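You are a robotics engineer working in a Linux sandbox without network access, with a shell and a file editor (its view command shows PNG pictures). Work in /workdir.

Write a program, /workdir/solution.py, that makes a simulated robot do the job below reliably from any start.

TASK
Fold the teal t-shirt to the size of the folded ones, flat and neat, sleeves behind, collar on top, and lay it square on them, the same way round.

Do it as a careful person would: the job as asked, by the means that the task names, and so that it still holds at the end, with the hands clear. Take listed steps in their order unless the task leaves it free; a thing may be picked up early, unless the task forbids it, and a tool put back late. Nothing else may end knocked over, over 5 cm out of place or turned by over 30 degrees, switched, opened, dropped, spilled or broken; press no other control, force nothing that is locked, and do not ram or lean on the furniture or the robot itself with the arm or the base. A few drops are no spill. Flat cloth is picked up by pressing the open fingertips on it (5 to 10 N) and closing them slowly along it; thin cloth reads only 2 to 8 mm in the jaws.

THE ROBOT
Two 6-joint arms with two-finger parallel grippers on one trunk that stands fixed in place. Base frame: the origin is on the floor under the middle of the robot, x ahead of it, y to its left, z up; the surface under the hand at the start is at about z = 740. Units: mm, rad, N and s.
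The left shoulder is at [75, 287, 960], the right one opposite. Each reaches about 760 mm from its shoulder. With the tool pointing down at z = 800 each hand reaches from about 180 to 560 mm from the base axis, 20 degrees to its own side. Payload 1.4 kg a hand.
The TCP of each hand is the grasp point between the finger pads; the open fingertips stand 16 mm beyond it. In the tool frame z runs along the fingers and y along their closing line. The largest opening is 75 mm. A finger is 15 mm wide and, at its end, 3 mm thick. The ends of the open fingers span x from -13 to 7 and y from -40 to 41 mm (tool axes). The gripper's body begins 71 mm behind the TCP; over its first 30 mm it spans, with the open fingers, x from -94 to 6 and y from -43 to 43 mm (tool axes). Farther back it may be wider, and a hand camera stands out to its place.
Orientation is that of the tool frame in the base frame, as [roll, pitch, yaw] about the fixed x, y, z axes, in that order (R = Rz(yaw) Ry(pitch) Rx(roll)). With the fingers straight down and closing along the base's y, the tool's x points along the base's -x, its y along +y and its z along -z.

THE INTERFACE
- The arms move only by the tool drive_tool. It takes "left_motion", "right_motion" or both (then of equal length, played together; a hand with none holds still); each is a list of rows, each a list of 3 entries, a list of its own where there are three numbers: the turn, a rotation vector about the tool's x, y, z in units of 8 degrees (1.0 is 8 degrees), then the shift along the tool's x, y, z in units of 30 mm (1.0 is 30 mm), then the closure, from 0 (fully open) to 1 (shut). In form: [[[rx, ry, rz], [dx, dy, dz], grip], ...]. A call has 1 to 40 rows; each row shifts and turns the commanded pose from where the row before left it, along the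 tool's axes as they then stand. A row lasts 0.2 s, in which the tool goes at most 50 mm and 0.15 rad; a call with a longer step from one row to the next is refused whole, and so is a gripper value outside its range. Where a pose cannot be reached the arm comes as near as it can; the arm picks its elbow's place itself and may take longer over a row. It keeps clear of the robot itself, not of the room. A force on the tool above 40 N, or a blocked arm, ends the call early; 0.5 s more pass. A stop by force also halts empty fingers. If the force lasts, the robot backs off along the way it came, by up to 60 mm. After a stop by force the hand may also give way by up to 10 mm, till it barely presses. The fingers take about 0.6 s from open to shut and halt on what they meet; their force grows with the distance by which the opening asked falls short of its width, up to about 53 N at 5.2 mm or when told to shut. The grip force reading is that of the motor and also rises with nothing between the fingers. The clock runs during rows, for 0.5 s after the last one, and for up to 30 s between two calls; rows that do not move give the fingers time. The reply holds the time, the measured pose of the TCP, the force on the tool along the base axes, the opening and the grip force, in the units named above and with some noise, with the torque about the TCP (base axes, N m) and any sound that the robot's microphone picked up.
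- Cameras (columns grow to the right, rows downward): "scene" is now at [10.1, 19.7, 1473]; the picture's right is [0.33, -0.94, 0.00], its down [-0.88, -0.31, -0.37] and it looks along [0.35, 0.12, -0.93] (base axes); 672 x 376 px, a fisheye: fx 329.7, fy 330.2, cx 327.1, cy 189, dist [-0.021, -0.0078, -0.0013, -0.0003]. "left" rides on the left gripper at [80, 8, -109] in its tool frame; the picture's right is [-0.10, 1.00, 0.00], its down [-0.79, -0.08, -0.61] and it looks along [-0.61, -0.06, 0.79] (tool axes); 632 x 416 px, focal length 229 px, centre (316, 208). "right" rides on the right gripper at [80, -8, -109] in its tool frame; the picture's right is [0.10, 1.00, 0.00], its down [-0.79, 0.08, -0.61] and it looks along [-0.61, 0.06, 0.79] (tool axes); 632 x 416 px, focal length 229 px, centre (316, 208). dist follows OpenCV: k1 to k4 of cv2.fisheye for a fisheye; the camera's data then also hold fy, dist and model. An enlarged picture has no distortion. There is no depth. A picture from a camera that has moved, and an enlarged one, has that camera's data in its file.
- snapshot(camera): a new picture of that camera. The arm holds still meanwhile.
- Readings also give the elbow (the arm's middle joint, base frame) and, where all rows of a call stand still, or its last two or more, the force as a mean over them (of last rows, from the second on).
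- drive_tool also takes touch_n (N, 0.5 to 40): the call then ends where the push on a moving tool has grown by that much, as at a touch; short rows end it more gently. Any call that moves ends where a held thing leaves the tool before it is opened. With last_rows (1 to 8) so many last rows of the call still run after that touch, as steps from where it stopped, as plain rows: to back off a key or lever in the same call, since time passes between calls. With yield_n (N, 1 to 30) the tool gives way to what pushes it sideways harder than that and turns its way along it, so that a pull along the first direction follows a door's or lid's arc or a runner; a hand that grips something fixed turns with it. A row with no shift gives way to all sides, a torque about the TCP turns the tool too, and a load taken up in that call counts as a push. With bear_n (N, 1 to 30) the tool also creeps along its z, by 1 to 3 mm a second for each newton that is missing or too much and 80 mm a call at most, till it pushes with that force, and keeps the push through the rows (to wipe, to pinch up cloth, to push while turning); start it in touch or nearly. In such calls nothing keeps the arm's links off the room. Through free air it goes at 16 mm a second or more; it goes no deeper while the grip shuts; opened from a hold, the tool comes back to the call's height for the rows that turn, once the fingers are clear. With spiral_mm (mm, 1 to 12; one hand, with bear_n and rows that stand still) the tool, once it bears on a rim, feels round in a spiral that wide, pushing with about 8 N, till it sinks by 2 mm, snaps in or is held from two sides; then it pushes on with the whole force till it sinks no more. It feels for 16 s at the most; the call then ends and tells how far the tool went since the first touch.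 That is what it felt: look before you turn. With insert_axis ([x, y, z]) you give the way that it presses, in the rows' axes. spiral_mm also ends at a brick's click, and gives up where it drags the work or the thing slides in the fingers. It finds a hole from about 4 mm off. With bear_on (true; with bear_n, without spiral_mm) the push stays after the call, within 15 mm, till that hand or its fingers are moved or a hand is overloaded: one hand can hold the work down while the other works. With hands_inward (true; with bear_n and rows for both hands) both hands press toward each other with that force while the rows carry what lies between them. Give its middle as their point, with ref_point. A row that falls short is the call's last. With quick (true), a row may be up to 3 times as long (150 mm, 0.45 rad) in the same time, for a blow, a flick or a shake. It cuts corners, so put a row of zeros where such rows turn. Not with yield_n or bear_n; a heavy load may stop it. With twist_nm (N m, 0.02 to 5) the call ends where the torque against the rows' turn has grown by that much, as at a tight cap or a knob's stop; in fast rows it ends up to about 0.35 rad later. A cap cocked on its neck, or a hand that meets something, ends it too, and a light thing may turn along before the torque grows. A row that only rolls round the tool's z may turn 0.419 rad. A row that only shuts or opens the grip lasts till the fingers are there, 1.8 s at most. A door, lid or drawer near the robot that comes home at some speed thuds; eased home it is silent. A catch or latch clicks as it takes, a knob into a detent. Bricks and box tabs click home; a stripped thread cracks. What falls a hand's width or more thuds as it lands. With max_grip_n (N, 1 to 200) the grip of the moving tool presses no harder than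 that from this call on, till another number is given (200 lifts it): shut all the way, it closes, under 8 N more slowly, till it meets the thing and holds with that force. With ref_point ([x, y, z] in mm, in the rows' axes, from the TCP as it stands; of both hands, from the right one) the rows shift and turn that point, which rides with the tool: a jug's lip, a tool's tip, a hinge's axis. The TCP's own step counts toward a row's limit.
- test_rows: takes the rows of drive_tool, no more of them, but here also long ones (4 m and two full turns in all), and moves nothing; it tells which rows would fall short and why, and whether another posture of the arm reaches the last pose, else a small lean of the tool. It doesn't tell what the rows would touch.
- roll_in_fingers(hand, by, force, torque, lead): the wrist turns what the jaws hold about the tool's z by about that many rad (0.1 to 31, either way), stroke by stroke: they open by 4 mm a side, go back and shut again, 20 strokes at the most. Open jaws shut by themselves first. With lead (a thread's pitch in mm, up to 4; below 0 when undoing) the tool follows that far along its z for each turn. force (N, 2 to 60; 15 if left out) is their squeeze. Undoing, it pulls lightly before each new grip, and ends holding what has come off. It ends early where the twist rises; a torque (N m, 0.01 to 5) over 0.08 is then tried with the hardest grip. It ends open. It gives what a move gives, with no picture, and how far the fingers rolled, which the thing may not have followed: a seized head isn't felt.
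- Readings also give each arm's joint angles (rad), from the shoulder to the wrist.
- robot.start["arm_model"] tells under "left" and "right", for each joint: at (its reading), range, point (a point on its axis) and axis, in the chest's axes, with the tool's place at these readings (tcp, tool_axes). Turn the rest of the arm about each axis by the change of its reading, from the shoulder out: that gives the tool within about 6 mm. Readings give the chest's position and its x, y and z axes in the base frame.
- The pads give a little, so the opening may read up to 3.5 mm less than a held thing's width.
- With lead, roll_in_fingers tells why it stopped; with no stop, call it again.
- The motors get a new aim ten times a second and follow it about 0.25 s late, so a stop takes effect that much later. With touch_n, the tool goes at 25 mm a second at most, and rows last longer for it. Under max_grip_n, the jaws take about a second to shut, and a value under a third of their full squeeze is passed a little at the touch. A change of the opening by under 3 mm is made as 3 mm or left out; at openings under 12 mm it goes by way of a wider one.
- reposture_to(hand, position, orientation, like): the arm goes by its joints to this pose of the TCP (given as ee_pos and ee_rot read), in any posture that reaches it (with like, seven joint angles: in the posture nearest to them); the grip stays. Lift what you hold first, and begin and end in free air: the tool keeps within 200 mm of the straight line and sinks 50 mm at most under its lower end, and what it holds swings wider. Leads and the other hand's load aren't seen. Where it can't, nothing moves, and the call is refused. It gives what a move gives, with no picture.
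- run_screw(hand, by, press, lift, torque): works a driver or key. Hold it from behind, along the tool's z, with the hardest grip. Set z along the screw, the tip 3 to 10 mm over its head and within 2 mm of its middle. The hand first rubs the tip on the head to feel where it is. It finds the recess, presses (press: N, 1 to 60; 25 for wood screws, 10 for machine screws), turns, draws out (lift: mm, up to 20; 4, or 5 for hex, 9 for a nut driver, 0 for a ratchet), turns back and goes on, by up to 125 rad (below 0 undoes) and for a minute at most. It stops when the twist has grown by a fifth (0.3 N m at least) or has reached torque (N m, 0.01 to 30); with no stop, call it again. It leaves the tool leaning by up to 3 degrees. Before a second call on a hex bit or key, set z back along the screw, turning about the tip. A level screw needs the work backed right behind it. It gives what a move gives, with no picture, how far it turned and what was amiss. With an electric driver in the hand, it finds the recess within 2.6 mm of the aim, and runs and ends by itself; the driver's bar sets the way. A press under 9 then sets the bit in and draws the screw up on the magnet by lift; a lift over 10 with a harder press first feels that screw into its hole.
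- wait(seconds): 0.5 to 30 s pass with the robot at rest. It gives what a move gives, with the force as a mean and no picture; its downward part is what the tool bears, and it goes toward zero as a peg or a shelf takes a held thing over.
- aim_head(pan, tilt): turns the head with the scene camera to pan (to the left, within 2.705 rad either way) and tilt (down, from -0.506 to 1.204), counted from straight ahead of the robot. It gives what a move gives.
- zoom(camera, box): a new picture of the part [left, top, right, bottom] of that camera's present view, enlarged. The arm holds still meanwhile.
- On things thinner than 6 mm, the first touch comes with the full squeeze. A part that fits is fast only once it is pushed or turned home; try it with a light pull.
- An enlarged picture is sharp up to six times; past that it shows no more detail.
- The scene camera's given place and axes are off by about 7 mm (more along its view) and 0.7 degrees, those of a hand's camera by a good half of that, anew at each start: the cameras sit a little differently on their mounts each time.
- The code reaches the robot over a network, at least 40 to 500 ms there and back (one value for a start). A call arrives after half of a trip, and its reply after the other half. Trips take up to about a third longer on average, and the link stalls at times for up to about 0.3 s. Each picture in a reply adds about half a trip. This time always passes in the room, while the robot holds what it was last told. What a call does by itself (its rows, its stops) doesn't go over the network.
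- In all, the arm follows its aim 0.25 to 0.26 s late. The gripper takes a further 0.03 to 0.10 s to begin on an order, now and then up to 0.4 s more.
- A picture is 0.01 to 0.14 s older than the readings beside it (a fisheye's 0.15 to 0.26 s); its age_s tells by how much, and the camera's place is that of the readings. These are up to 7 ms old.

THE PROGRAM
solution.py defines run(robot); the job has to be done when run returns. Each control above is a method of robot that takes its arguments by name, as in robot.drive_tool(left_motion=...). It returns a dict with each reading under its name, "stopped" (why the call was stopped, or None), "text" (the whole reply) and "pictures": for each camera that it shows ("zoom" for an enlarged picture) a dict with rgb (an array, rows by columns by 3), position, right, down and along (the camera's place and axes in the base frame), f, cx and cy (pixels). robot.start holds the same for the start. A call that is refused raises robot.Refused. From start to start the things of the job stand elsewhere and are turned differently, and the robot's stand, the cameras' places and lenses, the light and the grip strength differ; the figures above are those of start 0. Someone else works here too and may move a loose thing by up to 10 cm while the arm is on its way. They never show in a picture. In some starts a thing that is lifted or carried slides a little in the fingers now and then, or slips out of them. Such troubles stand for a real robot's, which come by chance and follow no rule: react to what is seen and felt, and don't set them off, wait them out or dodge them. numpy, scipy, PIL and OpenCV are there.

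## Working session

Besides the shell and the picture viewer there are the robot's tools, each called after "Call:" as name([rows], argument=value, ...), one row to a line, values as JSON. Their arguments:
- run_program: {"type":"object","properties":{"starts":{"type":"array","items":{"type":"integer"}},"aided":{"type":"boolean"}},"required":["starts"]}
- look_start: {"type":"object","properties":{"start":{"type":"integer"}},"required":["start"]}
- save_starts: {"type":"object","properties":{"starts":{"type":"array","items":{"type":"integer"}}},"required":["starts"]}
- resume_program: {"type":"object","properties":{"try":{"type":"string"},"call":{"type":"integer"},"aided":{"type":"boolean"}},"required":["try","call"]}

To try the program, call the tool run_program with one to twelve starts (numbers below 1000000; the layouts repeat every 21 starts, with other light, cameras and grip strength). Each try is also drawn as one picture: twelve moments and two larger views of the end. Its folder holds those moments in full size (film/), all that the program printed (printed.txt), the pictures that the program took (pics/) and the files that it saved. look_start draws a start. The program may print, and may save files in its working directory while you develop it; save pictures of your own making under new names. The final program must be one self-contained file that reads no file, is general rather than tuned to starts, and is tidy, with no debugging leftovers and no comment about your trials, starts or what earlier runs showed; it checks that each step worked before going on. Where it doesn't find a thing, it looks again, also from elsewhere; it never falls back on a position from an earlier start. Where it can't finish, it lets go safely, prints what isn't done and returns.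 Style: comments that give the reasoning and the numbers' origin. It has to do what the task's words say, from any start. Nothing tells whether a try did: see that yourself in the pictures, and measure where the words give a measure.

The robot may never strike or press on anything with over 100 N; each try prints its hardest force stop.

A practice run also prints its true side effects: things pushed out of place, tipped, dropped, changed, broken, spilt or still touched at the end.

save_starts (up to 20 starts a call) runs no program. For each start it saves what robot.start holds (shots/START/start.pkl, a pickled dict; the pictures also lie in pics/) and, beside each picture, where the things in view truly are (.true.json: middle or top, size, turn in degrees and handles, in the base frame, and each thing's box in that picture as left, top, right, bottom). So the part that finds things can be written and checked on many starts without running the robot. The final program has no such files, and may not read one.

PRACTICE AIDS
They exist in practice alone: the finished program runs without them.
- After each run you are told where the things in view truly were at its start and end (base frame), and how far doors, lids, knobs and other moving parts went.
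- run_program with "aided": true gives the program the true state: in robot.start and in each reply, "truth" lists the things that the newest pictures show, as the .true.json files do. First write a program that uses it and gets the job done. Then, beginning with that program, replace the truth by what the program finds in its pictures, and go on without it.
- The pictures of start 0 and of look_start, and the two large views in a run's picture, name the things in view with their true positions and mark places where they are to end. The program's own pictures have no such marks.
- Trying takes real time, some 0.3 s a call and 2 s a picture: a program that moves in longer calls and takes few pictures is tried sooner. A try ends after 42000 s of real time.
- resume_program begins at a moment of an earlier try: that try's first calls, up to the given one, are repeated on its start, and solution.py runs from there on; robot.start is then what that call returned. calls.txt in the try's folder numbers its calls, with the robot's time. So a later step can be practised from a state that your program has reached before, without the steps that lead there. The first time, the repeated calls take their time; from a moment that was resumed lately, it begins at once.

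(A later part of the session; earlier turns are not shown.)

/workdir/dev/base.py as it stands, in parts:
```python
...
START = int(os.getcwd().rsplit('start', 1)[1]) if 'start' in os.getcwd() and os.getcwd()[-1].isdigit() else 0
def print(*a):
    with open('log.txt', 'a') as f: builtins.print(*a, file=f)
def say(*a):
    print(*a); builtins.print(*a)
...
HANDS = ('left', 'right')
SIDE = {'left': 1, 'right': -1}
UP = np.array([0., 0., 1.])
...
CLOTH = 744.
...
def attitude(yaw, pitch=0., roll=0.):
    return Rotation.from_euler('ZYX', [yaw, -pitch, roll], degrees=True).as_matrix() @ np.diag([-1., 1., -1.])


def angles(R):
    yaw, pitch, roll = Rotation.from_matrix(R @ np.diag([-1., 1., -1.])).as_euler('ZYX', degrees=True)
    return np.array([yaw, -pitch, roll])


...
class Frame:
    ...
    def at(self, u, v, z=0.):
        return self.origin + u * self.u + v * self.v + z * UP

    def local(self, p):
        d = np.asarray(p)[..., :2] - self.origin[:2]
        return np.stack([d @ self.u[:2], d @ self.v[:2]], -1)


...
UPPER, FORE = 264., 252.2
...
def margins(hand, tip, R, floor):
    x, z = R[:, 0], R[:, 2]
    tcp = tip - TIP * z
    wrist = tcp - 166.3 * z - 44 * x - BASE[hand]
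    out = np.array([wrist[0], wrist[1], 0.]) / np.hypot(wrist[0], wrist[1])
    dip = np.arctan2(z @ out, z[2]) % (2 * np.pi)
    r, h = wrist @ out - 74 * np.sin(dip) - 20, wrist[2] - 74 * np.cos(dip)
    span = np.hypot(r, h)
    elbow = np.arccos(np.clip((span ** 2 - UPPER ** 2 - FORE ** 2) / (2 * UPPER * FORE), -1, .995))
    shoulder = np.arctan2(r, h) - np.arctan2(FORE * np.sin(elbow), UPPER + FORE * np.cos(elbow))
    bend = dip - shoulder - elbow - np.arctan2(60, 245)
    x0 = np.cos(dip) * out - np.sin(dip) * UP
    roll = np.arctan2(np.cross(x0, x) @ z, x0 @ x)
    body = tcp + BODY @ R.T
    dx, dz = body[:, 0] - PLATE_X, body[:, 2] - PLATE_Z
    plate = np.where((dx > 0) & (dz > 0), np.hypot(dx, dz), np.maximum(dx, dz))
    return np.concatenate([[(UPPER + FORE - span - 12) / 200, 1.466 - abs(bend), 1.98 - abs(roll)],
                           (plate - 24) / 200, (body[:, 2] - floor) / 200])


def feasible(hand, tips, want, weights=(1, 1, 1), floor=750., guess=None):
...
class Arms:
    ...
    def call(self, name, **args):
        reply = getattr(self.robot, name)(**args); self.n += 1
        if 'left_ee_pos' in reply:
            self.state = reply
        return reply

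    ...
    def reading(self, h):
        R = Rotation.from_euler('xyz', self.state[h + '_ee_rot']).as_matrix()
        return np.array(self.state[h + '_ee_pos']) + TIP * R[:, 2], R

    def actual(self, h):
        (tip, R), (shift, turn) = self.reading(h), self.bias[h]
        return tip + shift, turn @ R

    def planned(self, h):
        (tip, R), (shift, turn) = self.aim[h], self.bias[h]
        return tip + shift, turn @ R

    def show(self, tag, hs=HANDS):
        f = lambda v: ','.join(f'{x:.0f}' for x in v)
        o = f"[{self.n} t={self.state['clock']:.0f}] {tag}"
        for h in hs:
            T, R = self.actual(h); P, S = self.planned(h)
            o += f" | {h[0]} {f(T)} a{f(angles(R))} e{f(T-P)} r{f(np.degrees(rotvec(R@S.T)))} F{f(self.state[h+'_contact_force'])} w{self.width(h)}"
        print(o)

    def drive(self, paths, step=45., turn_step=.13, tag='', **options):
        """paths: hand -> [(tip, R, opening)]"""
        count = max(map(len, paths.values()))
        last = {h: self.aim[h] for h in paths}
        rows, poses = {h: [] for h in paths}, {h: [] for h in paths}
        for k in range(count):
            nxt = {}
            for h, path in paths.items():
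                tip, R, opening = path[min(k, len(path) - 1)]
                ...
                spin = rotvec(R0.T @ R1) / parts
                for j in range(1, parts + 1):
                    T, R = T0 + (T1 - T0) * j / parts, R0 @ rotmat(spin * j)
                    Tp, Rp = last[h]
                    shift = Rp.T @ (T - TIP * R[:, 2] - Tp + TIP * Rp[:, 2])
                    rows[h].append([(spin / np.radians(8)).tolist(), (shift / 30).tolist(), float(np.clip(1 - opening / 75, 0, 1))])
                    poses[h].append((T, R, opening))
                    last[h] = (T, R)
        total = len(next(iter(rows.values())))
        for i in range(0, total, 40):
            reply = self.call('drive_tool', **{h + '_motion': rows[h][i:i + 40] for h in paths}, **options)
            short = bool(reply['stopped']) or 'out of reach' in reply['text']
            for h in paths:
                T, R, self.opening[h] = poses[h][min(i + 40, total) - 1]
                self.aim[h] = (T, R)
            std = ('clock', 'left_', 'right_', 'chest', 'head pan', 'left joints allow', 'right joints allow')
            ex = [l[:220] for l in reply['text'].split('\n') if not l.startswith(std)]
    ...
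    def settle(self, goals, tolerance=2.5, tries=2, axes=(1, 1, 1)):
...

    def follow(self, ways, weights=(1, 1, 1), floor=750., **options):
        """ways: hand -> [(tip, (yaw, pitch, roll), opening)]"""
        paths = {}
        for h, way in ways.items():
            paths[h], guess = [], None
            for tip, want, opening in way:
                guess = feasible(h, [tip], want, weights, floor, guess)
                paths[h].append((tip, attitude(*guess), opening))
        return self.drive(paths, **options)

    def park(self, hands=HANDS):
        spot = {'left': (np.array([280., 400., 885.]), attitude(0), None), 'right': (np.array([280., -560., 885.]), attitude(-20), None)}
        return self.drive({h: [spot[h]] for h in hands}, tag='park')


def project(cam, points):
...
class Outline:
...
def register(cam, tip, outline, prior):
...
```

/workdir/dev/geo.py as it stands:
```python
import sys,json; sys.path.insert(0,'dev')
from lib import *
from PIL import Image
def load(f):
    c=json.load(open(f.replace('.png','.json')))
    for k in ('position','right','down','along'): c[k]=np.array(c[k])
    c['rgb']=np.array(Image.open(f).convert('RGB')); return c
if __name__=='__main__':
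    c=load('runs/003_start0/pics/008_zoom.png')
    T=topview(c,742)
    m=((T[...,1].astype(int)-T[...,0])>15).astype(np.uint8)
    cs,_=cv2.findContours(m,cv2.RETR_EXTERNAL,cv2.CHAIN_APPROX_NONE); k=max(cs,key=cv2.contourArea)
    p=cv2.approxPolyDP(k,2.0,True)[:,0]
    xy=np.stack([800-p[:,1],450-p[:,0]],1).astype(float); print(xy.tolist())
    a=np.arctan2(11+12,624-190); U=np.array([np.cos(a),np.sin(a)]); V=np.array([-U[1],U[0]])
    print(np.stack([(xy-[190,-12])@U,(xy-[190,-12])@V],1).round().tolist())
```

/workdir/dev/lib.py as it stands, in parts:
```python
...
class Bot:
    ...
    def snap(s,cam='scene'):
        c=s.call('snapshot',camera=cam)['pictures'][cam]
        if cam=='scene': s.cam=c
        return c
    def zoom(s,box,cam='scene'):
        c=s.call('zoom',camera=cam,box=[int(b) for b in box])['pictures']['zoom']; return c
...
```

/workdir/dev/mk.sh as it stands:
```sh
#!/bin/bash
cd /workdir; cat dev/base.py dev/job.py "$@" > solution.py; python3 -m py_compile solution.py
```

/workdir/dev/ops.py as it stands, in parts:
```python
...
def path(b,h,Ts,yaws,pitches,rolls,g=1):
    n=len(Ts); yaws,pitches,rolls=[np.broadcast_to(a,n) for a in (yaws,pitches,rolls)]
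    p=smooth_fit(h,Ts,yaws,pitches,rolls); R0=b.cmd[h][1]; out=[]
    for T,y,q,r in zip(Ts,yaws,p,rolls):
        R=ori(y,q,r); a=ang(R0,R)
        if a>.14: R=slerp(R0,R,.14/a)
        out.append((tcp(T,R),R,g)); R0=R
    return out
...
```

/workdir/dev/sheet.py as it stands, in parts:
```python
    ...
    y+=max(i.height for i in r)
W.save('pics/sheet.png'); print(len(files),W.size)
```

Call:
run_program(starts=[16,37,58,79,100,121,142,163,184,205,226,247])

```text
start 16: the program ran to its end; ended at 40 s after 21 calls; force stops 0; side effects: none; picture: runs/014_start16/film.png
truly, at the start (base frame, mm): teal t-shirt middle [471.0, 0.0, 742.0], its own corners (two of the hem, then the upper outer ends) [[249.0, -178.0, 742.0], [231.0, 154.0, 742.0], [573.0, 258.0, 743.0], [599.0, -246.0, 743.0]], the middle of its top edge [674.0, 11.0, 742.0], 100% lying open; folded white t-shirt middle [381.0, -400.0, 771.0], turned -85.0 degrees; folded yellow t-shirt middle [393.0, -392.0, 750.0], turned -87.0 degrees
truly, at the end (base frame, mm): teal t-shirt middle [472.0, 8.0, 745.0], its own corners (two of the hem, then the upper outer ends) [[247.0, -133.0, 742.0], [256.0, 131.0, 762.0], [591.0, 32.0, 766.0], [587.0, -214.0, 742.0]], the middle of its top edge [672.0, 39.0, 742.0], 79% lying open; folded white t-shirt middle [381.0, -400.0, 771.0], turned -85.0 degrees; folded yellow t-shirt middle [393.0, -392.0, 750.0], turned -87.0 degrees
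w 2.5 4.3
  prof u -1.0 440.0 [(20, -158, 103), (100, -156, 99), (180, -155, 98), (260, -203, 100), (340, -242, 98), (400, -138, 97)]
real 324

start 37: the program ran to its end; ended at 33 s after 21 calls; force stops 0; side effects: none; picture: runs/014_start37/film.png
truly, at the start (base frame, mm): teal t-shirt middle [471.0, 0.0, 742.0], its own corners (two of the hem, then the upper outer ends) [[249.0, -178.0, 742.0], [231.0, 154.0, 742.0], [573.0, 258.0, 743.0], [599.0, -246.0, 743.0]], the middle of its top edge [674.0, 11.0, 742.0], 100% lying open; folded white t-shirt middle [381.0, -400.0, 771.0], turned -85.0 degrees; folded yellow t-shirt middle [393.0, -392.0, 750.0], turned -87.0 degrees
truly, at the end (base frame, mm): teal t-shirt middle [468.0, -1.0, 745.0], its own corners (two of the hem, then the upper outer ends) [[243.0, -153.0, 742.0], [240.0, 84.0, 767.0], [578.0, 84.0, 758.0], [591.0, -229.0, 742.0]], the middle of its top edge [670.0, 27.0, 742.0], 85% lying open; folded white t-shirt middle [381.0, -400.0, 771.0], turned -85.0 degrees; folded yellow t-shirt middle [393.0, -392.0, 750.0], turned -87.0 degrees
w 2.9 4.6
  prof u 1.0 448.0 [(20, -167, 110), (100, -166, 115), (180, -164, 117), (260, -206, 116), (340, -251, 114), (400, -162, 110)]
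real 289

start 58: the program ran to its end; ended at 40 s after 20 calls; force stops 0; side effects: none; picture: runs/014_start58/film.png
truly, at the start (base frame, mm): teal t-shirt middle [471.0, 0.0, 742.0], its own corners (two of the hem, then the upper outer ends) [[249.0, -178.0, 742.0], [231.0, 154.0, 742.0], [573.0, 258.0, 743.0], [599.0, -246.0, 743.0]], the middle of its top edge [674.0, 11.0, 742.0], 100% lying open; folded white t-shirt middle [381.0, -400.0, 771.0], turned -85.0 degrees; folded yellow t-shirt middle [393.0, -392.0, 750.0], turned -87.0 degrees
truly, at the end (base frame, mm): teal t-shirt middle [468.0, 7.0, 745.0], its own corners (two of the hem, then the upper outer ends) [[233.0, -129.0, 742.0], [277.0, 157.0, 742.0], [602.0, 50.0, 760.0], [579.0, -220.0, 742.0]], the middle of its top edge [668.0, 32.0, 742.0], 79% lying open; folded white t-shirt middle [381.0, -400.0, 771.0], turned -85.0 degrees; folded yellow t-shirt middle [393.0, -392.0, 750.0], turned -87.0 degrees
w 2.6 4.7
  prof u -4.0 445.0 [(20, -157, 110), (100, -158, 100), (180, -159, 99), (260, -210, 100), (340, -251, 101), (400, -151, 102)]
real 298

start 79: the program ran to its end; ended at 29 s after 22 calls; force stops 0; side effects: none; picture: runs/014_start79/film.png
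truly, at the start (base frame, mm): teal t-shirt middle [471.0, 1.0, 742.0], its own corners (two of the hem, then the upper outer ends) [[249.0, -178.0, 742.0], [231.0, 155.0, 742.0], [573.0, 259.0, 743.0], [599.0, -246.0, 743.0]], the middle of its top edge [674.0, 11.0, 742.0], 100% lying open; folded white t-shirt middle [381.0, -400.0, 771.0], turned -85.0 degrees; folded yellow t-shirt middle [393.0, -392.0, 750.0], turned -87.0 degrees
truly, at the end (base frame, mm): teal t-shirt middle [467.0, 11.0, 745.0], its own corners (two of the hem, then the upper outer ends) [[238.0, -139.0, 742.0], [241.0, 104.0, 754.0], [577.0, 133.0, 764.0], [585.0, -223.0, 742.0]], the middle of its top edge [668.0, 31.0, 742.0], 85% lying open; folded white t-shirt middle [381.0, -400.0, 771.0], turned -85.0 degrees; folded yellow t-shirt middle [393.0, -392.0, 750.0], turned -87.0 degrees
w 3.6 3.6
  prof u 0.0 447.0 [(20, -157, 124), (100, -157, 123), (180, -158, 124), (260, -205, 121), (340, -249, 115), (400, -154, 111)]
real 216

start 100: the program ran to its end; ended at 34 s after 21 calls; force stops 0; side effects: none; picture: runs/014_start100/film.png
truly, at the start (base frame, mm): teal t-shirt middle [471.0, 0.0, 742.0], its own corners (two of the hem, then the upper outer ends) [[249.0, -178.0, 742.0], [231.0, 154.0, 742.0], [573.0, 258.0, 743.0], [599.0, -246.0, 743.0]], the middle of its top edge [674.0, 11.0, 742.0], 100% lying open; folded white t-shirt middle [381.0, -400.0, 771.0], turned -85.0 degrees; folded yellow t-shirt middle [393.0, -392.0, 750.0], turned -87.0 degrees
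truly, at the end (base frame, mm): teal t-shirt middle [459.0, 20.0, 742.0], its own corners (two of the hem, then the upper outer ends) [[226.0, -141.0, 742.0], [236.0, 168.0, 752.0], [568.0, 263.0, 742.0], [572.0, -232.0, 742.0]], the middle of its top edge [661.0, 20.0, 742.0], 100% lying open; folded white t-shirt middle [381.0, -400.0, 771.0], turned -85.0 degrees; folded yellow t-shirt middle [393.0, -392.0, 750.0], turned -87.0 degrees
w 14.4 14.9
  prof u -15.0 439.0 [(20, -169, 154), (100, -171, 158), (180, -172, 158), (260, -231, 213), (340, -255, 233), (400, -148, 133)]
real 210

start 121: the program ran to its end; ended at 46 s after 21 calls; force stops 0; side effects: none; picture: runs/014_start121/film.png
truly, at the start (base frame, mm): teal t-shirt middle [471.0, 0.0, 742.0], its own corners (two of the hem, then the upper outer ends) [[249.0, -178.0, 742.0], [231.0, 154.0, 742.0], [573.0, 258.0, 743.0], [599.0, -246.0, 743.0]], the middle of its top edge [674.0, 11.0, 742.0], 100% lying open; folded white t-shirt middle [381.0, -400.0, 771.0], turned -85.0 degrees; folded yellow t-shirt middle [393.0, -392.0, 750.0], turned -87.0 degrees
truly, at the end (base frame, mm): teal t-shirt middle [471.0, -37.0, 744.0], its own corners (two of the hem, then the upper outer ends) [[260.0, -200.0, 742.0], [242.0, 18.0, 763.0], [578.0, -5.0, 759.0], [600.0, -251.0, 741.0]], the middle of its top edge [667.0, 7.0, 742.0], 81% lying open; folded white t-shirt middle [381.0, -400.0, 771.0], turned -85.0 degrees; folded yellow t-shirt middle [393.0, -392.0, 750.0], turned -87.0 degrees
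w 0.3 2.6
  prof u -7.0 437.0 [(20, -220, 28), (100, -212, 43), (180, -204, 56), (260, -236, 67), (340, -278, 77), (400, -180, 83)]
real 394

start 142: the program ran to its end; ended at 48 s after 22 calls; force stops 0; side effects: none; picture: runs/014_start142/film.png
truly, at the start (base frame, mm): teal t-shirt middle [471.0, 0.0, 742.0], its own corners (two of the hem, then the upper outer ends) [[249.0, -178.0, 742.0], [231.0, 154.0, 742.0], [573.0, 258.0, 743.0], [599.0, -246.0, 743.0]], the middle of its top edge [674.0, 11.0, 742.0], 100% lying open; folded white t-shirt middle [381.0, -400.0, 771.0], turned -85.0 degrees; folded yellow t-shirt middle [393.0, -392.0, 750.0], turned -87.0 degrees
truly, at the end (base frame, mm): teal t-shirt middle [465.0, 18.0, 742.0], its own corners (two of the hem, then the upper outer ends) [[236.0, -150.0, 742.0], [235.0, 183.0, 742.0], [575.0, 256.0, 743.0], [584.0, -232.0, 742.0]], the middle of its top edge [667.0, 22.0, 742.0], 100% lying open; folded white t-shirt middle [381.0, -400.0, 771.0], turned -85.0 degrees; folded yellow t-shirt middle [393.0, -392.0, 750.0], turned -87.0 degrees
w 1.8 0.0
  prof u -10.0 446.0 [(20, -176, 160), (100, -176, 160), (180, -175, 161), (260, -226, 213), (340, -268, 234), (400, -167, 142)]
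real 396

start 163: the program ran to its end; ended at 49 s after 22 calls; force stops 0; side effects: none; picture: runs/014_start163/film.png
truly, at the start (base frame, mm): teal t-shirt middle [471.0, 0.0, 742.0], its own corners (two of the hem, then the upper outer ends) [[249.0, -178.0, 742.0], [231.0, 154.0, 742.0], [573.0, 258.0, 743.0], [599.0, -246.0, 743.0]], the middle of its top edge [674.0, 11.0, 742.0], 100% lying open; folded white t-shirt middle [381.0, -400.0, 771.0], turned -85.0 degrees; folded yellow t-shirt middle [393.0, -392.0, 750.0], turned -87.0 degrees
truly, at the end (base frame, mm): teal t-shirt middle [469.0, 12.0, 745.0], its own corners (two of the hem, then the upper outer ends) [[243.0, -144.0, 742.0], [246.0, 109.0, 756.0], [559.0, 74.0, 781.0], [593.0, -221.0, 742.0]], the middle of its top edge [668.0, 35.0, 742.0], 86% lying open; folded white t-shirt middle [381.0, -400.0, 771.0], turned -85.0 degrees; folded yellow t-shirt middle [393.0, -392.0, 750.0], turned -87.0 degrees
w 1.1 3.6
  prof u -5.0 438.0 [(20, -168, 118), (100, -166, 123), (180, -164, 121), (260, -208, 120), (340, -250, 126), (400, -144, 118)]
real 433

start 184: the program ran to its end; ended at 34 s after 22 calls; force stops 0; side effects: none; picture: runs/014_start184/film.png
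truly, at the start (base frame, mm): teal t-shirt middle [471.0, 1.0, 742.0], its own corners (two of the hem, then the upper outer ends) [[249.0, -178.0, 742.0], [231.0, 155.0, 742.0], [573.0, 259.0, 743.0], [599.0, -246.0, 743.0]], the middle of its top edge [674.0, 11.0, 742.0], 100% lying open; folded white t-shirt middle [381.0, -400.0, 771.0], turned -85.0 degrees; folded yellow t-shirt middle [393.0, -392.0, 750.0], turned -87.0 degrees
truly, at the end (base frame, mm): teal t-shirt middle [466.0, 19.0, 745.0], its own corners (two of the hem, then the upper outer ends) [[233.0, -125.0, 742.0], [244.0, 108.0, 758.0], [547.0, 48.0, 759.0], [579.0, -216.0, 742.0]], the middle of its top edge [667.0, 36.0, 742.0], 86% lying open; folded white t-shirt middle [381.0, -400.0, 771.0], turned -85.0 degrees; folded yellow t-shirt middle [393.0, -392.0, 750.0], turned -87.0 degrees
w 2.3 3.2
  prof u -9.0 439.0 [(20, -161, 120), (100, -162, 121), (180, -163, 121), (260, -217, 120), (340, -252, 117), (400, -144, 113)]
real 237

start 205: the program ran to its end; ended at 38 s after 22 calls; force stops 0; side effects: none; picture: runs/014_start205/film.png
truly, at the start (base frame, mm): teal t-shirt middle [471.0, 0.0, 742.0], its own corners (two of the hem, then the upper outer ends) [[249.0, -178.0, 742.0], [231.0, 154.0, 742.0], [573.0, 258.0, 743.0], [599.0, -246.0, 743.0]], the middle of its top edge [674.0, 11.0, 742.0], 100% lying open; folded white t-shirt middle [381.0, -400.0, 771.0], turned -85.0 degrees; folded yellow t-shirt middle [393.0, -392.0, 750.0], turned -87.0 degrees
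truly, at the end (base frame, mm): teal t-shirt middle [464.0, -66.0, 744.0], its own corners (two of the hem, then the upper outer ends) [[231.0, -202.0, 742.0], [242.0, 11.0, 750.0], [575.0, -59.0, 764.0], [576.0, -289.0, 741.0]], the middle of its top edge [665.0, -44.0, 742.0], 81% lying open; folded white t-shirt middle [381.0, -400.0, 771.0], turned -85.0 degrees; folded yellow t-shirt middle [393.0, -392.0, 750.0], turned -87.0 degrees
w 3.8 3.0
  prof u -7.0 443.0 [(20, -231, 36), (100, -231, 35), (180, -232, 33), (260, -283, 31), (340, -320, 31), (400, -219, 32)]
real 339

start 226: the program ran to its end; ended at 46 s after 22 calls; force stops 0; side effects: none; picture: runs/014_start226/film.png
truly, at the start (base frame, mm): teal t-shirt middle [471.0, 0.0, 742.0], its own corners (two of the hem, then the upper outer ends) [[249.0, -178.0, 742.0], [231.0, 154.0, 742.0], [573.0, 258.0, 743.0], [599.0, -246.0, 743.0]], the middle of its top edge [674.0, 11.0, 742.0], 100% lying open; folded white t-shirt middle [381.0, -400.0, 771.0], turned -85.0 degrees; folded yellow t-shirt middle [393.0, -392.0, 750.0], turned -87.0 degrees
truly, at the end (base frame, mm): teal t-shirt middle [472.0, 17.0, 745.0], its own corners (two of the hem, then the upper outer ends) [[241.0, -119.0, 742.0], [254.0, 79.0, 756.0], [550.0, 55.0, 779.0], [577.0, -212.0, 742.0]], the middle of its top edge [671.0, 38.0, 742.0], 80% lying open; folded white t-shirt middle [381.0, -400.0, 771.0], turned -85.0 degrees; folded yellow t-shirt middle [393.0, -392.0, 750.0], turned -87.0 degrees
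w 2.8 4.3
  prof u -13.0 432.0 [(20, -150, 110), (100, -152, 110), (180, -155, 108), (260, -222, 104), (340, -219, 100), (400, -109, 97)]
real 384

start 247: the program ran to its end; ended at 48 s after 21 calls; force stops 0; side effects: none; picture: runs/014_start247/film.png
truly, at the start (base frame, mm): teal t-shirt middle [471.0, 0.0, 742.0], its own corners (two of the hem, then the upper outer ends) [[249.0, -178.0, 742.0], [231.0, 154.0, 742.0], [573.0, 258.0, 743.0], [599.0, -246.0, 743.0]], the middle of its top edge [674.0, 11.0, 742.0], 100% lying open; folded white t-shirt middle [381.0, -400.0, 771.0], turned -85.0 degrees; folded yellow t-shirt middle [393.0, -392.0, 750.0], turned -87.0 degrees
truly, at the end (base frame, mm): teal t-shirt middle [461.0, 1.0, 744.0], its own corners (two of the hem, then the upper outer ends) [[227.0, -129.0, 742.0], [238.0, 89.0, 756.0], [558.0, -27.0, 758.0], [571.0, -226.0, 742.0]], the middle of its top edge [665.0, 25.0, 742.0], 81% lying open; folded white t-shirt middle [381.0, -400.0, 771.0], turned -85.0 degrees; folded yellow t-shirt middle [393.0, -392.0, 750.0], turned -87.0 degrees
w 2.6 4.0
  prof u -3.0 443.0 [(20, -154, 108), (100, -156, 107), (180, -159, 101), (260, -213, 97), (340, -248, 92), (400, -146, 87)]
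real 409
```

```bash
cd /workdir; cat > dev/tops.py <<'E'
import sys,glob,os,json; sys.path.insert(0,'dev')
from geo import load,project
import numpy as np, cv2
# usage: tops.py run cols scale which [x0 x1 y0 y1]; which: index list into each start's zoom pictures
run,cols,sc=sys.argv[1],int(sys.argv[2]),float(sys.argv[3]); which=eval(sys.argv[4])
x0,x1,y0,y1=[float(v) for v in sys.argv[5:9]] if len(sys.argv)>5 else (190,730,-300,300)
ims=[]
for d in sorted(glob.glob(f'runs/{run}*'),key=lambda d:(d[5:8],int(''.join(c for c in d.split('start')[1].split('_')[0] if c.isdigit())))):
    fs=sorted(glob.glob(d+'/pics/*zoom.png'))
    for w in (which if which else range(len(fs))):
        if not -len(fs)<=w<len(fs): continue
        c=load(fs[w]); X,Y=np.meshgrid(np.arange(x1,x0,-1/sc),np.arange(y1,y0,-1/sc),indexing='ij')
        uv=project(c,np.stack([X,Y,X*0+750],-1)).astype(np.float32)
        im=cv2.remap(c['rgb'],uv[...,0],uv[...,1],cv2.INTER_LINEAR); im=(255*(im/255.)**.75).astype(np.uint8)
        cv2.putText(im,d[5:].replace('start','')+'/'+os.path.basename(fs[w])[:3],(3,14),0,.45,(255,0,0),1); ims.append(im)
while len(ims)%cols: ims.append(ims[0]*0)
S=np.vstack([np.hstack(ims[i:i+cols]) for i in range(0,len(ims),cols)]); cv2.imwrite('pics/sheet.png',S[...,::-1]); print(S.shape)
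E
python3 dev/tops.py 014 4 0.9 '[-1]' 200 720 -230 230; cat runs/014_start100/log.txt runs/014_start205/log.txt runs/014_start37/log.txt| cut -c1-210
```

```text
(1404, 1656, 3)
  flat [250.1 -12.9   0. ] 2.8 u -1.0 half 167.5 tips [338.9 261.8] [ 341.6 -260.9]
   reg d[11.7  3.5  8.3] r[-2.1 -0.7  3. ] miss 0.15 n172 sd[1.5 0.9 1.8][0.5 1.  0.4]
   reg d[ 6.9 -6.   9.7] r[ 0.1 -0.8 -0.9] miss 0.18 n266 sd[0.6 1.3 3.3][0.6 0.3 0.2]
[11 t=18] pinch | l 574,240,751 a2,9,0 e2,-0,2 r-0,-0,-0 F-1,0,4 w14.4 | r 285,138,757 a2,-1,0 e-1,-1,2 r-0,0,0 F1,3,3 w14.9
    ! stopped in row 6 (right hand): the held thing left the tool; the commanded pose is now the measured one
[11 t=18] PINCH | l 574,240,751 a2,9,0 e0,0,0 r0,0,0 F-1,0,4 w14.4 | r 285,138,757 a2,-1,0 e0,0,0 r0,0,0 F1,3,3 w14.9
w 14.4 14.9
[12 t=20] drag | l 582,251,758 a1,11,-0 e-4,2,-4 r1,1,1 F5,-0,-1 w0.0 | r 286,153,760 a0,-11,23 e-6,-9,-2 r-2,1,0 F2,3,2 w1.1
[13 t=23] fold | l 583,113,863 a0,21,-6 e-3,93,101 r4,2,0 F1,-1,2 w0.0 | r 291,122,785 a-1,-10,24 e-1,13,23 r-1,0,-0 F2,4,-2 w1.1
    ! left hand out of reach, approached as far as the arm can: row 12 (row 12: the arm would meet the other arm; short by 19.0 mm and 0.017 rad)
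[14 t=24] settle | l 583,111,861 a0,21,-6 e-3,90,99 r-0,-0,-0 F-3,0,-0 w0.0 | r 291,118,780 a-1,-10,24 e-1,10,18 r0,0,0 F2,3,-0 w1.1
    ! left hand out of reach, approached as far as the arm can: row 1 (row 1: the arm would meet the other arm; short by 29.0 mm and 0.0 rad)
[14 t=24] fold | l 583,111,861 a0,21,-6 e0,0,0 r0,0,0 F-3,0,-0 w0.0 | r 291,118,780 a-1,-10,24 e0,0,0 r0,0,0 F2,3,-0 w1.1
[17 t=27] opened | l 583,93,860 a0,22,-7 e0,-3,-2 r-0,0,-0 F-1,0,0 w36.0 | r 291,103,779 a-1,-10,24 e0,-0,-0 r-0,0,-0 F2,3,-1 w36.0
  prof u -15.0 439.0 [(20, -169, 154), (100, -171, 158), (180, -172, 158), (260, -231, 213), (340, -255, 233), (400, -148, 133)]
real 210
  flat [239.8 -15.3   0. ] 3.1 u 1.0 half 166.7 tips [337.7 259.3] [ 341.5 -260.6]
   reg d[-1.1 -3.4  7.3] r[-2.2 -1.2  3.1] miss 0.13 n184 sd[1.2 0.8 1.3][0.4 0.8 0.4]
   reg d[-1.9 -3.   5.2] r[-0.2 -1.  -0.6] miss 0.18 n259 sd[0.8 1.1 3.9][0.7 0.3 0.2]
[12 t=22] PINCH | l 556,243,748 a3,5,-1 e0,0,0 r0,0,0 F3,-1,10 w3.8 | r 267,143,752 a-3,-7,1 e0,0,0 r0,0,0 F3,3,11 w3.0
w 3.8 3.0
[13 t=24] drag | l 567,252,753 a0,7,0 e-4,3,-9 r1,1,0 F2,-1,-1 w3.8 | r 274,163,756 a-0,-10,25 e-1,0,-6 r-0,0,0 F2,2,3 w3.0
[15 t=29] fold | l 573,23,758 a1,21,-9 e1,10,-12 r3,-1,-0 F-3,2,1 w3.8 | r 278,108,759 a0,-9,25 e5,3,-8 r0,-2,-1 F1,1,1 w3.0
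[18 t=32] opened | l 575,-55,758 a2,28,-14 e3,7,-7 r2,-1,-1 F-3,4,6 w35.9 | r 275,40,760 a0,-11,27 e2,9,-3 r2,-0,-1 F2,2,3 w35.9
  prof u -7.0 443.0 [(20, -231, 36), (100, -231, 35), (180, -232, 33), (260, -283, 31), (340, -320, 31), (400, -219, 32)]
real 339
  flat [239.1  -1.9   0. ] 2.6 u 4.0 half 165.4 tips [340.  258.7] [ 341.5 -257.9]
   reg d[ 3.4 13.6  3.7] r[-1.9 -1.3  3.2] miss 0.16 n185 sd[1.2 0.8 1.3][0.4 0.9 0.4]
   reg d[-3.7  6.1  6.2] r[-0.2 -1.3 -0.6] miss 0.19 n269 sd[0.8 1.2 3.5][0.6 0.3 0.2]
[11 t=18] PINCH | l 563,231,745 a1,7,2 e0,0,0 r0,0,0 F1,2,9 w2.9 | r 271,133,753 a-1,-6,3 e0,0,0 r0,0,0 F3,3,9 w4.6
w 2.9 4.6
[12 t=19] drag | l 570,236,751 a2,8,-2 e-4,-6,-11 r-1,1,1 F4,-2,-1 w2.9 | r 274,146,756 a-0,-11,22 e-4,-13,-6 r-3,1,1 F2,3,2 w4.3
[13 t=23] fold | l 571,103,849 a2,18,-7 e-3,75,87 r2,2,1 F3,-1,1 w2.9 | r 278,118,779 a-0,-10,23 e0,6,17 r-2,-0,0 F2,2,-2 w4.3
    ! left hand out of reach, approached as far as the arm can: row 12 (row 12: the arm would meet the other arm; short by 12.0 mm and 0.017 rad)
[14 t=24] settle | l 574,99,848 a2,19,-7 e0,72,86 r-0,-1,0 F-4,2,-1 w2.9 | r 279,118,776 a-0,-9,23 e1,6,14 r0,-0,0 F1,1,0 w4.3
    ! left hand out of reach, approached as far as the arm can: row 1 (row 1: the arm would meet the other arm; short by 31.0 mm and 0.0 rad)
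[14 t=24] fold | l 574,99,848 a2,19,-7 e0,0,0 r0,0,0 F-4,2,-1 w2.9 | r 279,118,776 a-0,-9,23 e0,0,0 r0,0,0 F1,1,0 w4.3
[17 t=27] opened | l 574,24,845 a2,24,-11 e-0,-1,1 r-0,0,-1 F-1,0,1 w36.0 | r 278,41,767 a-0,-10,22 e-1,-2,-4 r-1,0,-0 F2,1,-2 w36.2
[18 t=28] up | l 576,22,847 a2,25,-11 e2,13,-47 r1,4,0 F-1,0,2 w36.0 | r 282,41,774 a0,-9,23 e3,13,-48 r-0,-0,0 F2,2,-2 w36.2
    ! left hand out of reach, approached as far as the arm can: row 1 (row 1: the arm would meet the other arm; short by 11.0 mm and 0.017 rad)
    ! right hand out of reach, approached as far as the arm can: row 1 (row 1: the arm would meet the other arm; short by 7.0 mm and 0.0 rad)
  prof u 1.0 448.0 [(20, -167, 110), (100, -166, 115), (180, -164, 117), (260, -206, 116), (340, -251, 114), (400, -162, 110)]
real 289
```

View /workdir/pics/sheet.png

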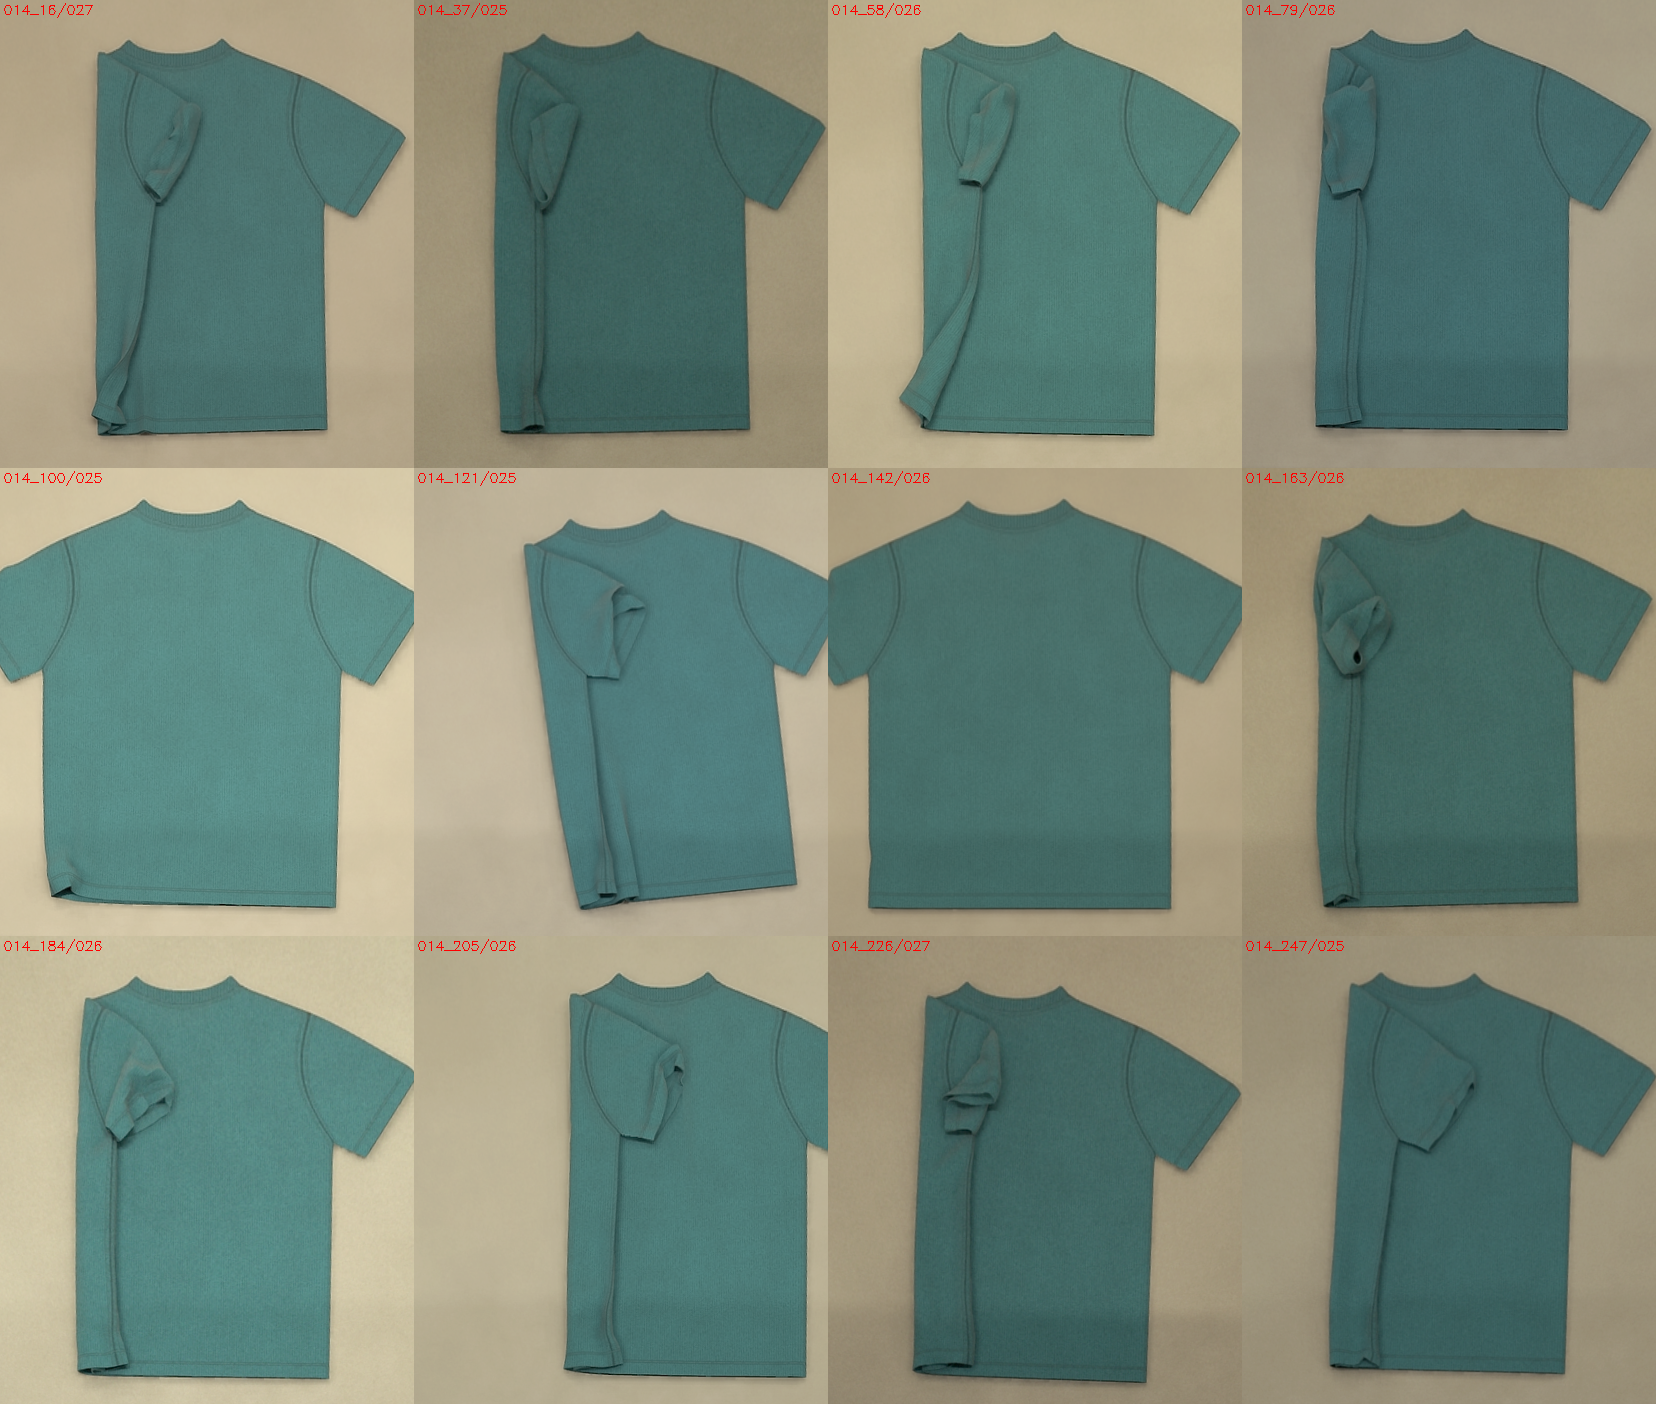

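```bash
cd /workdir
grep -h -i -A3 "test_rows" dev/old/*.py | head -12; grep -h -i "row" runs/00[2-7]*/printed.txt | cut -c1-250 | head -8; grep -c "meet the other" runs/014*/log.txt
```

```text
        try: r=robot.test_rows(**{h+'_motion':rows(h,*v) for h,v in p.items()})['text']
        except robot.Refused as e: r='REF '+str(e)
        out.append((p,r))
    pickle.dump((b.cmd,out),open('coll.pkl','wb'))
right hand out of reach, approached as far as the arm can: row 9 (row 9: joint 4 at its end (1 is at the shoulder); short by 16.0 mm and 0.0 rad)
{'stopped': None, 'text': 'left hand would fall short: row 1 (row 1: joint 4 at its end (1 is at the shoulder); short by 316.0 mm and 0.0 rad; no clear posture reaches the last pose from here)', 'left hand would fall short': 'row 1 (row 1: joint 4 at
    ! stopped in row 6 (right hand): the force on the tool changed by as much as was asked; the commanded pose now lies on the row's line, as far along as the tool got 
    ! STOP stopped in row 6 (right hand): the force on the tool changed by as much as was asked; the commanded pose now lies on the row's line, as far along as the tool got
    ! right hand out of reach, approached as far as the arm can: row 3 (row 3: joint 4 at its end (1 is at the shoulder); short by 22.0 mm and 0.105 rad)
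    ! right hand out of reach, approached as far as the arm can: row 1 (row 1: joint 4 at its end (1 is at the shoulder); short by 19.0 mm and 0.0 rad)
    ! stopped in row 8 (right hand): touch
    ! right hand out of reach, approached as far as the arm can: row 5 (row 5: the arm would meet the other arm; short by 9.0 mm and 0.0 rad)
runs/014_start100/log.txt:2
runs/014_start121/log.txt:0
runs/014_start142/log.txt:3
runs/014_start16/log.txt:0
runs/014_start163/log.txt:2
runs/014_start184/log.txt:2
runs/014_start205/log.txt:0
runs/014_start226/log.txt:0
runs/014_start247/log.txt:0
runs/014_start37/log.txt:4
runs/014_start58/log.txt:0
runs/014_start79/log.txt:3
```

```bash
cd /workdir; python3 - <<'E'
s=open('dev/base.py').read()
i=s.index('    def drive('); j=s.index('        total = len(')
body=s[i:j]
body=body.replace("def drive(self, paths, step=45., turn_step=.13, tag='', **options):","def rows(self, paths, step, turn_step):")
s=s[:i]+body+'''        return rows, poses

    def clear(self, paths):
        every = 1 + max(map(len, paths.values())) // 38
        rows = self.rows({h: path[:-1:every] + path[-1:] for h, path in paths.items()}, 1000, 3)[0]
        text = self.call('test_rows', **{h + '_motion': rows[h] for h in paths})['text']
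        if 'fall short' in text: print('   test:', text[:300])
        return 'would fall short' not in text

    def drive(self, paths, step=45., turn_step=.13, tag='', **options):
        rows, poses = self.rows(paths, step, turn_step)
'''+s[j:]
i=s.index('    def follow('); j=s.index('    def park(')
s=s[:i]+'''    def plan(self, ways, weights=(1, 1, 1), floor=750.):
        """ways: hand -> [(tip, (yaw, pitch, roll), opening)]"""
        paths = {}
        for h, way in ways.items():
            paths[h], guess = [], None
            for tip, want, opening in way:
                guess = feasible(h, [tip], want, weights, floor, guess)
                paths[h].append((tip, attitude(*guess), opening))
        return paths

    def follow(self, ways, **options):
        return self.drive(self.plan(ways), **options)

'''+s[j:]
s=s.replace("(UPPER + FORE - span - 12) / 200","(UPPER + FORE - span - 16) / 200")
open('dev/base.py','w').write(s)
E
cat > dev/job.py <<'E'


class Job:
    def __init__(self, robot):
        self.arms = Arms(robot)
        self.scene = None

    def look(self, z=CLOTH):
        a = self.arms
        if self.scene is None:
            self.scene = a.call('snapshot', camera='scene')['pictures']['scene']
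            self.shirt = Outline(self.scene, z)
        uv = project(self.scene, [(x, y, z) for x in (190, 780) for y in self.span])
        lo, hi = np.maximum(uv.min(0), 0), np.minimum(uv.max(0), [671, 375])
        cam = a.call('zoom', camera='scene', box=[int(k) for k in (*lo, *hi)])['pictures']['zoom']
        self.shirt = Outline(cam, z)
        return self.shirt
    span = (-360, 440)

    def sight(self, h):
        a = self.arms
        cam = a.call('snapshot', camera=h)['pictures'][h]
        found = register(cam, a.reading(h)[0], self.shirt, a.bias[h])
        if found and found[1] < 1:
            a.bias[h] = found[0]
            return True
        return False

    def pinch(self, spots, width=40., force=8., rows=12, z=CLOTH):
        "spots: hand -> (point, attitude)"
        a = self.arms
        goal = {}
        for h, (p, want) in spots.items():
            tip = np.array([p[0], p[1], z])
            goal[h] = (tip, attitude(*feasible(h, [tip, tip + 40 * UP], want, (5, 1, 100))))
        a.drive({h: [(T + 45 * UP, R, width)] for h, (T, R) in goal.items()}, tag='over')
        for h in goal:
            self.sight(h)
        low = {h: (T + 12 * UP, R) for h, (T, R) in goal.items()}
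        a.drive({h: [(T, R, width)] for h, (T, R) in low.items()}, step=20, tag='near')
        a.settle(low, axes=(1, 1, 0))
        a.drive({h: [(*a.planned(h), width)] * 6 for h in goal}, bear_n=force, tag='bear')
        for h in goal: print('   landed', h, a.actual(h)[0] - goal[h][0], angles(a.actual(h)[1]), angles(goal[h][1]))
        for _ in range(3):
            now = max(a.width(h) for h in goal)
            steps = np.linspace(now, 0, int(now / width * rows) + 2)[1:]
            if a.drive({h: [(*a.planned(h), w) for w in (*steps, 0, 0)] for h in goal}, bear_n=force, tag='pinch'):
                break
        a.show('PINCH', list(goal))
        for h in goal:
            a.bias[h] = (a.bias[h][0] + UP * (z - a.actual(h)[0][2]), a.bias[h][1])
        self.widths.append([a.width(h) for h in goal])
    widths = []

    def edge_frame(self, side):
        """frame with origin at the hem corner of that side, along the side seam; and the sleeve tip"""
        p = self.shirt.points
        corner = p[np.argmax(p @ [-1, side])]
        seam = p[(p[:, 0] > corner[0] + 15) & (p[:, 0] < corner[0] + 200) & (abs(p[:, 1] - corner[1]) < 70)]
        dx, dy, x, y = cv2.fitLine(seam.astype(np.float32), cv2.DIST_HUBER, 0, .01, .01).ravel()
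        f = Frame((x, y), np.degrees(np.arctan(dy / dx)))
        f = Frame(f.at(f.local(corner)[0], -side * 166), f.angle)
        uv = f.local(p)
        tip = uv[side * uv[:, 1] > (side * uv[:, 1]).max() - 3].mean(0)
        print('  frame', f.origin, round(f.angle, 1), 'tip', tip, 'top', uv[:, 0].max().round())
        return f, tip

    def profile(self, f, us=(20, 120, 220, 320, 400)):
        uv = f.local(self.shirt.points)
        say(' u', uv[:, 0].min().round(), uv[:, 0].max().round(), *[f'{uv[abs(uv[:, 0] - u) < 4, 1].min():.0f}:{uv[abs(uv[:, 0] - u) < 4, 1].max():.0f}' for u in us if (abs(uv[:, 0] - u) < 4).any()])

    def fold_side(self, side, to, crease=93., high=35, sweep=70):
        a = self.arms
        f, tip = self.edge_frame(side)
        own, other = ('left', 'right') if side > 0 else ('right', 'left')
        uv0 = {own: (tip[0] - 8, abs(tip[1]) - 15), other: (40, 166 - 8)}
        self.pinch({h: (f.at(u, side * v), (f.angle, 0, 0)) for h, (u, v) in uv0.items()})
        uv = {h: f.local(a.actual(h)[0]) - [0, side * 18] for h in HANDS}
        y0 = {h: angles(a.planned(h)[1]) for h in HANDS}
        r = {own: abs(uv[own][1]) - crease - 22, other: max(abs(uv[other][1]) - crease - 13, 8)}
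        inward = -side * to.v
        for lean, pitch in ((35, -10), (42, -10), (42, -20), (50, -20)):
            want = {own: np.array([to.angle, 0, 0]), other: np.array([to.angle, pitch, side * lean])}
            n = int(max(np.linalg.norm(to.origin - f.origin) / 12, 6))
            drag, arc, away = ({h: [] for h in HANDS} for _ in range(3))
            for h in HANDS:
                for t in np.linspace(0, 1, n + 1)[1:]:
                    g = Frame(f.origin + (to.origin - f.origin) * t, f.angle + (to.angle - f.angle) * t)
                    drag[h].append((g.at(*uv[h], CLOTH + min(18, 6 * n * t)), y0[h] + (want[h] - y0[h]) * t, 0))
                for k in np.linspace(0, 1, 19)[1:]:
                    arc[h].append((to.at(*uv[h], CLOTH + 18 + (high - 18) * k + (.85 * r[h] + 8) * np.sin(np.pi * k)) + inward * r[h] * (1 - np.cos(np.pi * k)), want[h], 0))
                for t in (0, *np.linspace(.1, 1, 7)):
                    away[h].append((arc[h][-1][0] + inward * sweep * t - UP * t * (high - 22), want[h], 30))
                for t in (.5, 1):
                    away[h].append((arc[h][-1][0] + inward * (sweep + 10 * t) + UP * t * 40, want[h], 30))
            drag, arc, away = a.plan(drag), a.plan(arc), a.plan(away)
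            if a.clear({h: drag[h] + arc[h] + away[h] for h in HANDS}):
                break
        print('  lean', lean, pitch)
        a.drive(drag, tag='drag'); a.show('drag')
        a.drive(arc, tag='fold'); a.settle({h: arc[h][-1][:2] for h in HANDS}, tries=1); a.show('fold')
        a.drive({h: [(T + a.planned(h)[0] - arc[h][-1][0], R, w) for T, R, w in away[h]] for h in HANDS}, tag='away')
        a.drive({other: [(a.planned(other)[0] + [20, -side * 120, 40], a.planned(other)[1], None)]}, tag='back')
        a.park()

    def strip_frame(self):
        p = self.shirt.points
        (x, y), _, angle = cv2.minAreaRect(p.astype(np.float32))
        f = Frame((x, y), (angle + 45) % 90 - 45)
        for _ in range(2):
            uv = f.local(p); us = np.linspace(uv[:, 0].min() + 30, uv[:, 0].max() - 60, 12)
            lo = np.array([uv[abs(uv[:, 0] - u) < 5, 1].min() for u in us]); hi = np.array([uv[abs(uv[:, 0] - u) < 5, 1].max() for u in us])
            k, c = np.polyfit(us, (lo + hi) / 2, 1)
            f = Frame(f.at(0, c), f.angle + np.degrees(k))
        uv = f.local(p)
        f = Frame(f.at(np.median(uv[(abs(uv[:, 1]) < 70) & (uv[:, 0] < 0), 0]), 0), f.angle)
        return f, f.local(p)[:, 0].max(), (hi - lo)[0]

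    def fold_hem(self, lift=200., pull=90., y=-20., high=45, sweep=60, inset=8):
        a = self.arms
        f, length, width = self.strip_frame()
        print('  strip', f.origin, f.angle, length, width)
        half = width / 2 - 22
        self.pinch({h: (f.at(inset, SIDE[h] * half), (f.angle - SIDE[h] * 90, 25, 0)) for h in HANDS}, z=CLOTH + 2)
        to = Frame((245, y), 0)
        start = {h: a.planned(h)[0] for h in HANDS}; half = np.linalg.norm(start['left'] - start['right']) / 2
        want = {h: (-SIDE[h] * 90, 25, 0) for h in HANDS}
        end = length - 70 - pull
        up = {h: [(start[h] + (to.at(0, SIDE[h] * half, CLOTH + 20) - start[h]) * t + UP * 15 * np.sin(np.pi * t), want[h], 0) for t in np.linspace(0, 1, 6)[1:]]
                 + [(to.at(0, SIDE[h] * half, CLOTH + 20 + (lift - 20) * t), want[h], 0) for t in np.linspace(0, 1, 11)[1:]] for h in HANDS}
        a.follow(up, tag='up'); a.show('up')
        self.look()
        over = {h: [(to.at(end * np.sin(t), SIDE[h] * half, CLOTH + high + (lift - high) * np.cos(t)), want[h], 0) for t in np.linspace(0, np.pi / 2, 20)[1:]] for h in HANDS}
        a.follow(over, tag='over'); a.settle({h: (over[h][-1][0], a.planned(h)[1]) for h in HANDS}, tries=1); a.show('over')
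        for h in HANDS: a.call('snapshot', camera=h)
        away = {h: [(a.planned(h)[0] + to.u * sweep * t - UP * 10 * t, want[h], 30) for t in (0, *np.linspace(.1, 1, 7))] + [(a.planned(h)[0] + to.u * sweep + UP * 50 * t, want[h], 30) for t in (.5, 1)] for h in HANDS}
        a.follow(away, tag='away'); a.show('away')
        a.park()
        return to
E
cat > dev/x1.py <<'E'


def run(robot):
    t0 = time.time(); j = Job(robot); a = j.arms
    a.call('aim_head', pan=0., tilt=1.1); a.park(); j.look()
    p = j.shirt.points; near = p[p[:, 0] < p[:, 0].min() + 120]
    side = -1 if near[:, 1].min() + near[:, 1].max() > 0 else 1
    for s in (side, -side):
        to = Frame((245, s * 25), 0)
        j.fold_side(s, to); j.look(); j.profile(to); j.span = (-300, 300)
    to = j.fold_hem(pull={0: 90, 1: 110, 2: 70}[START // 21]); j.look(); j.profile(to, range(100, 400, 50))
    say('real', round(time.time() - t0), j.widths)
E
dev/mk.sh dev/x1.py
```

```text
(no output)
```

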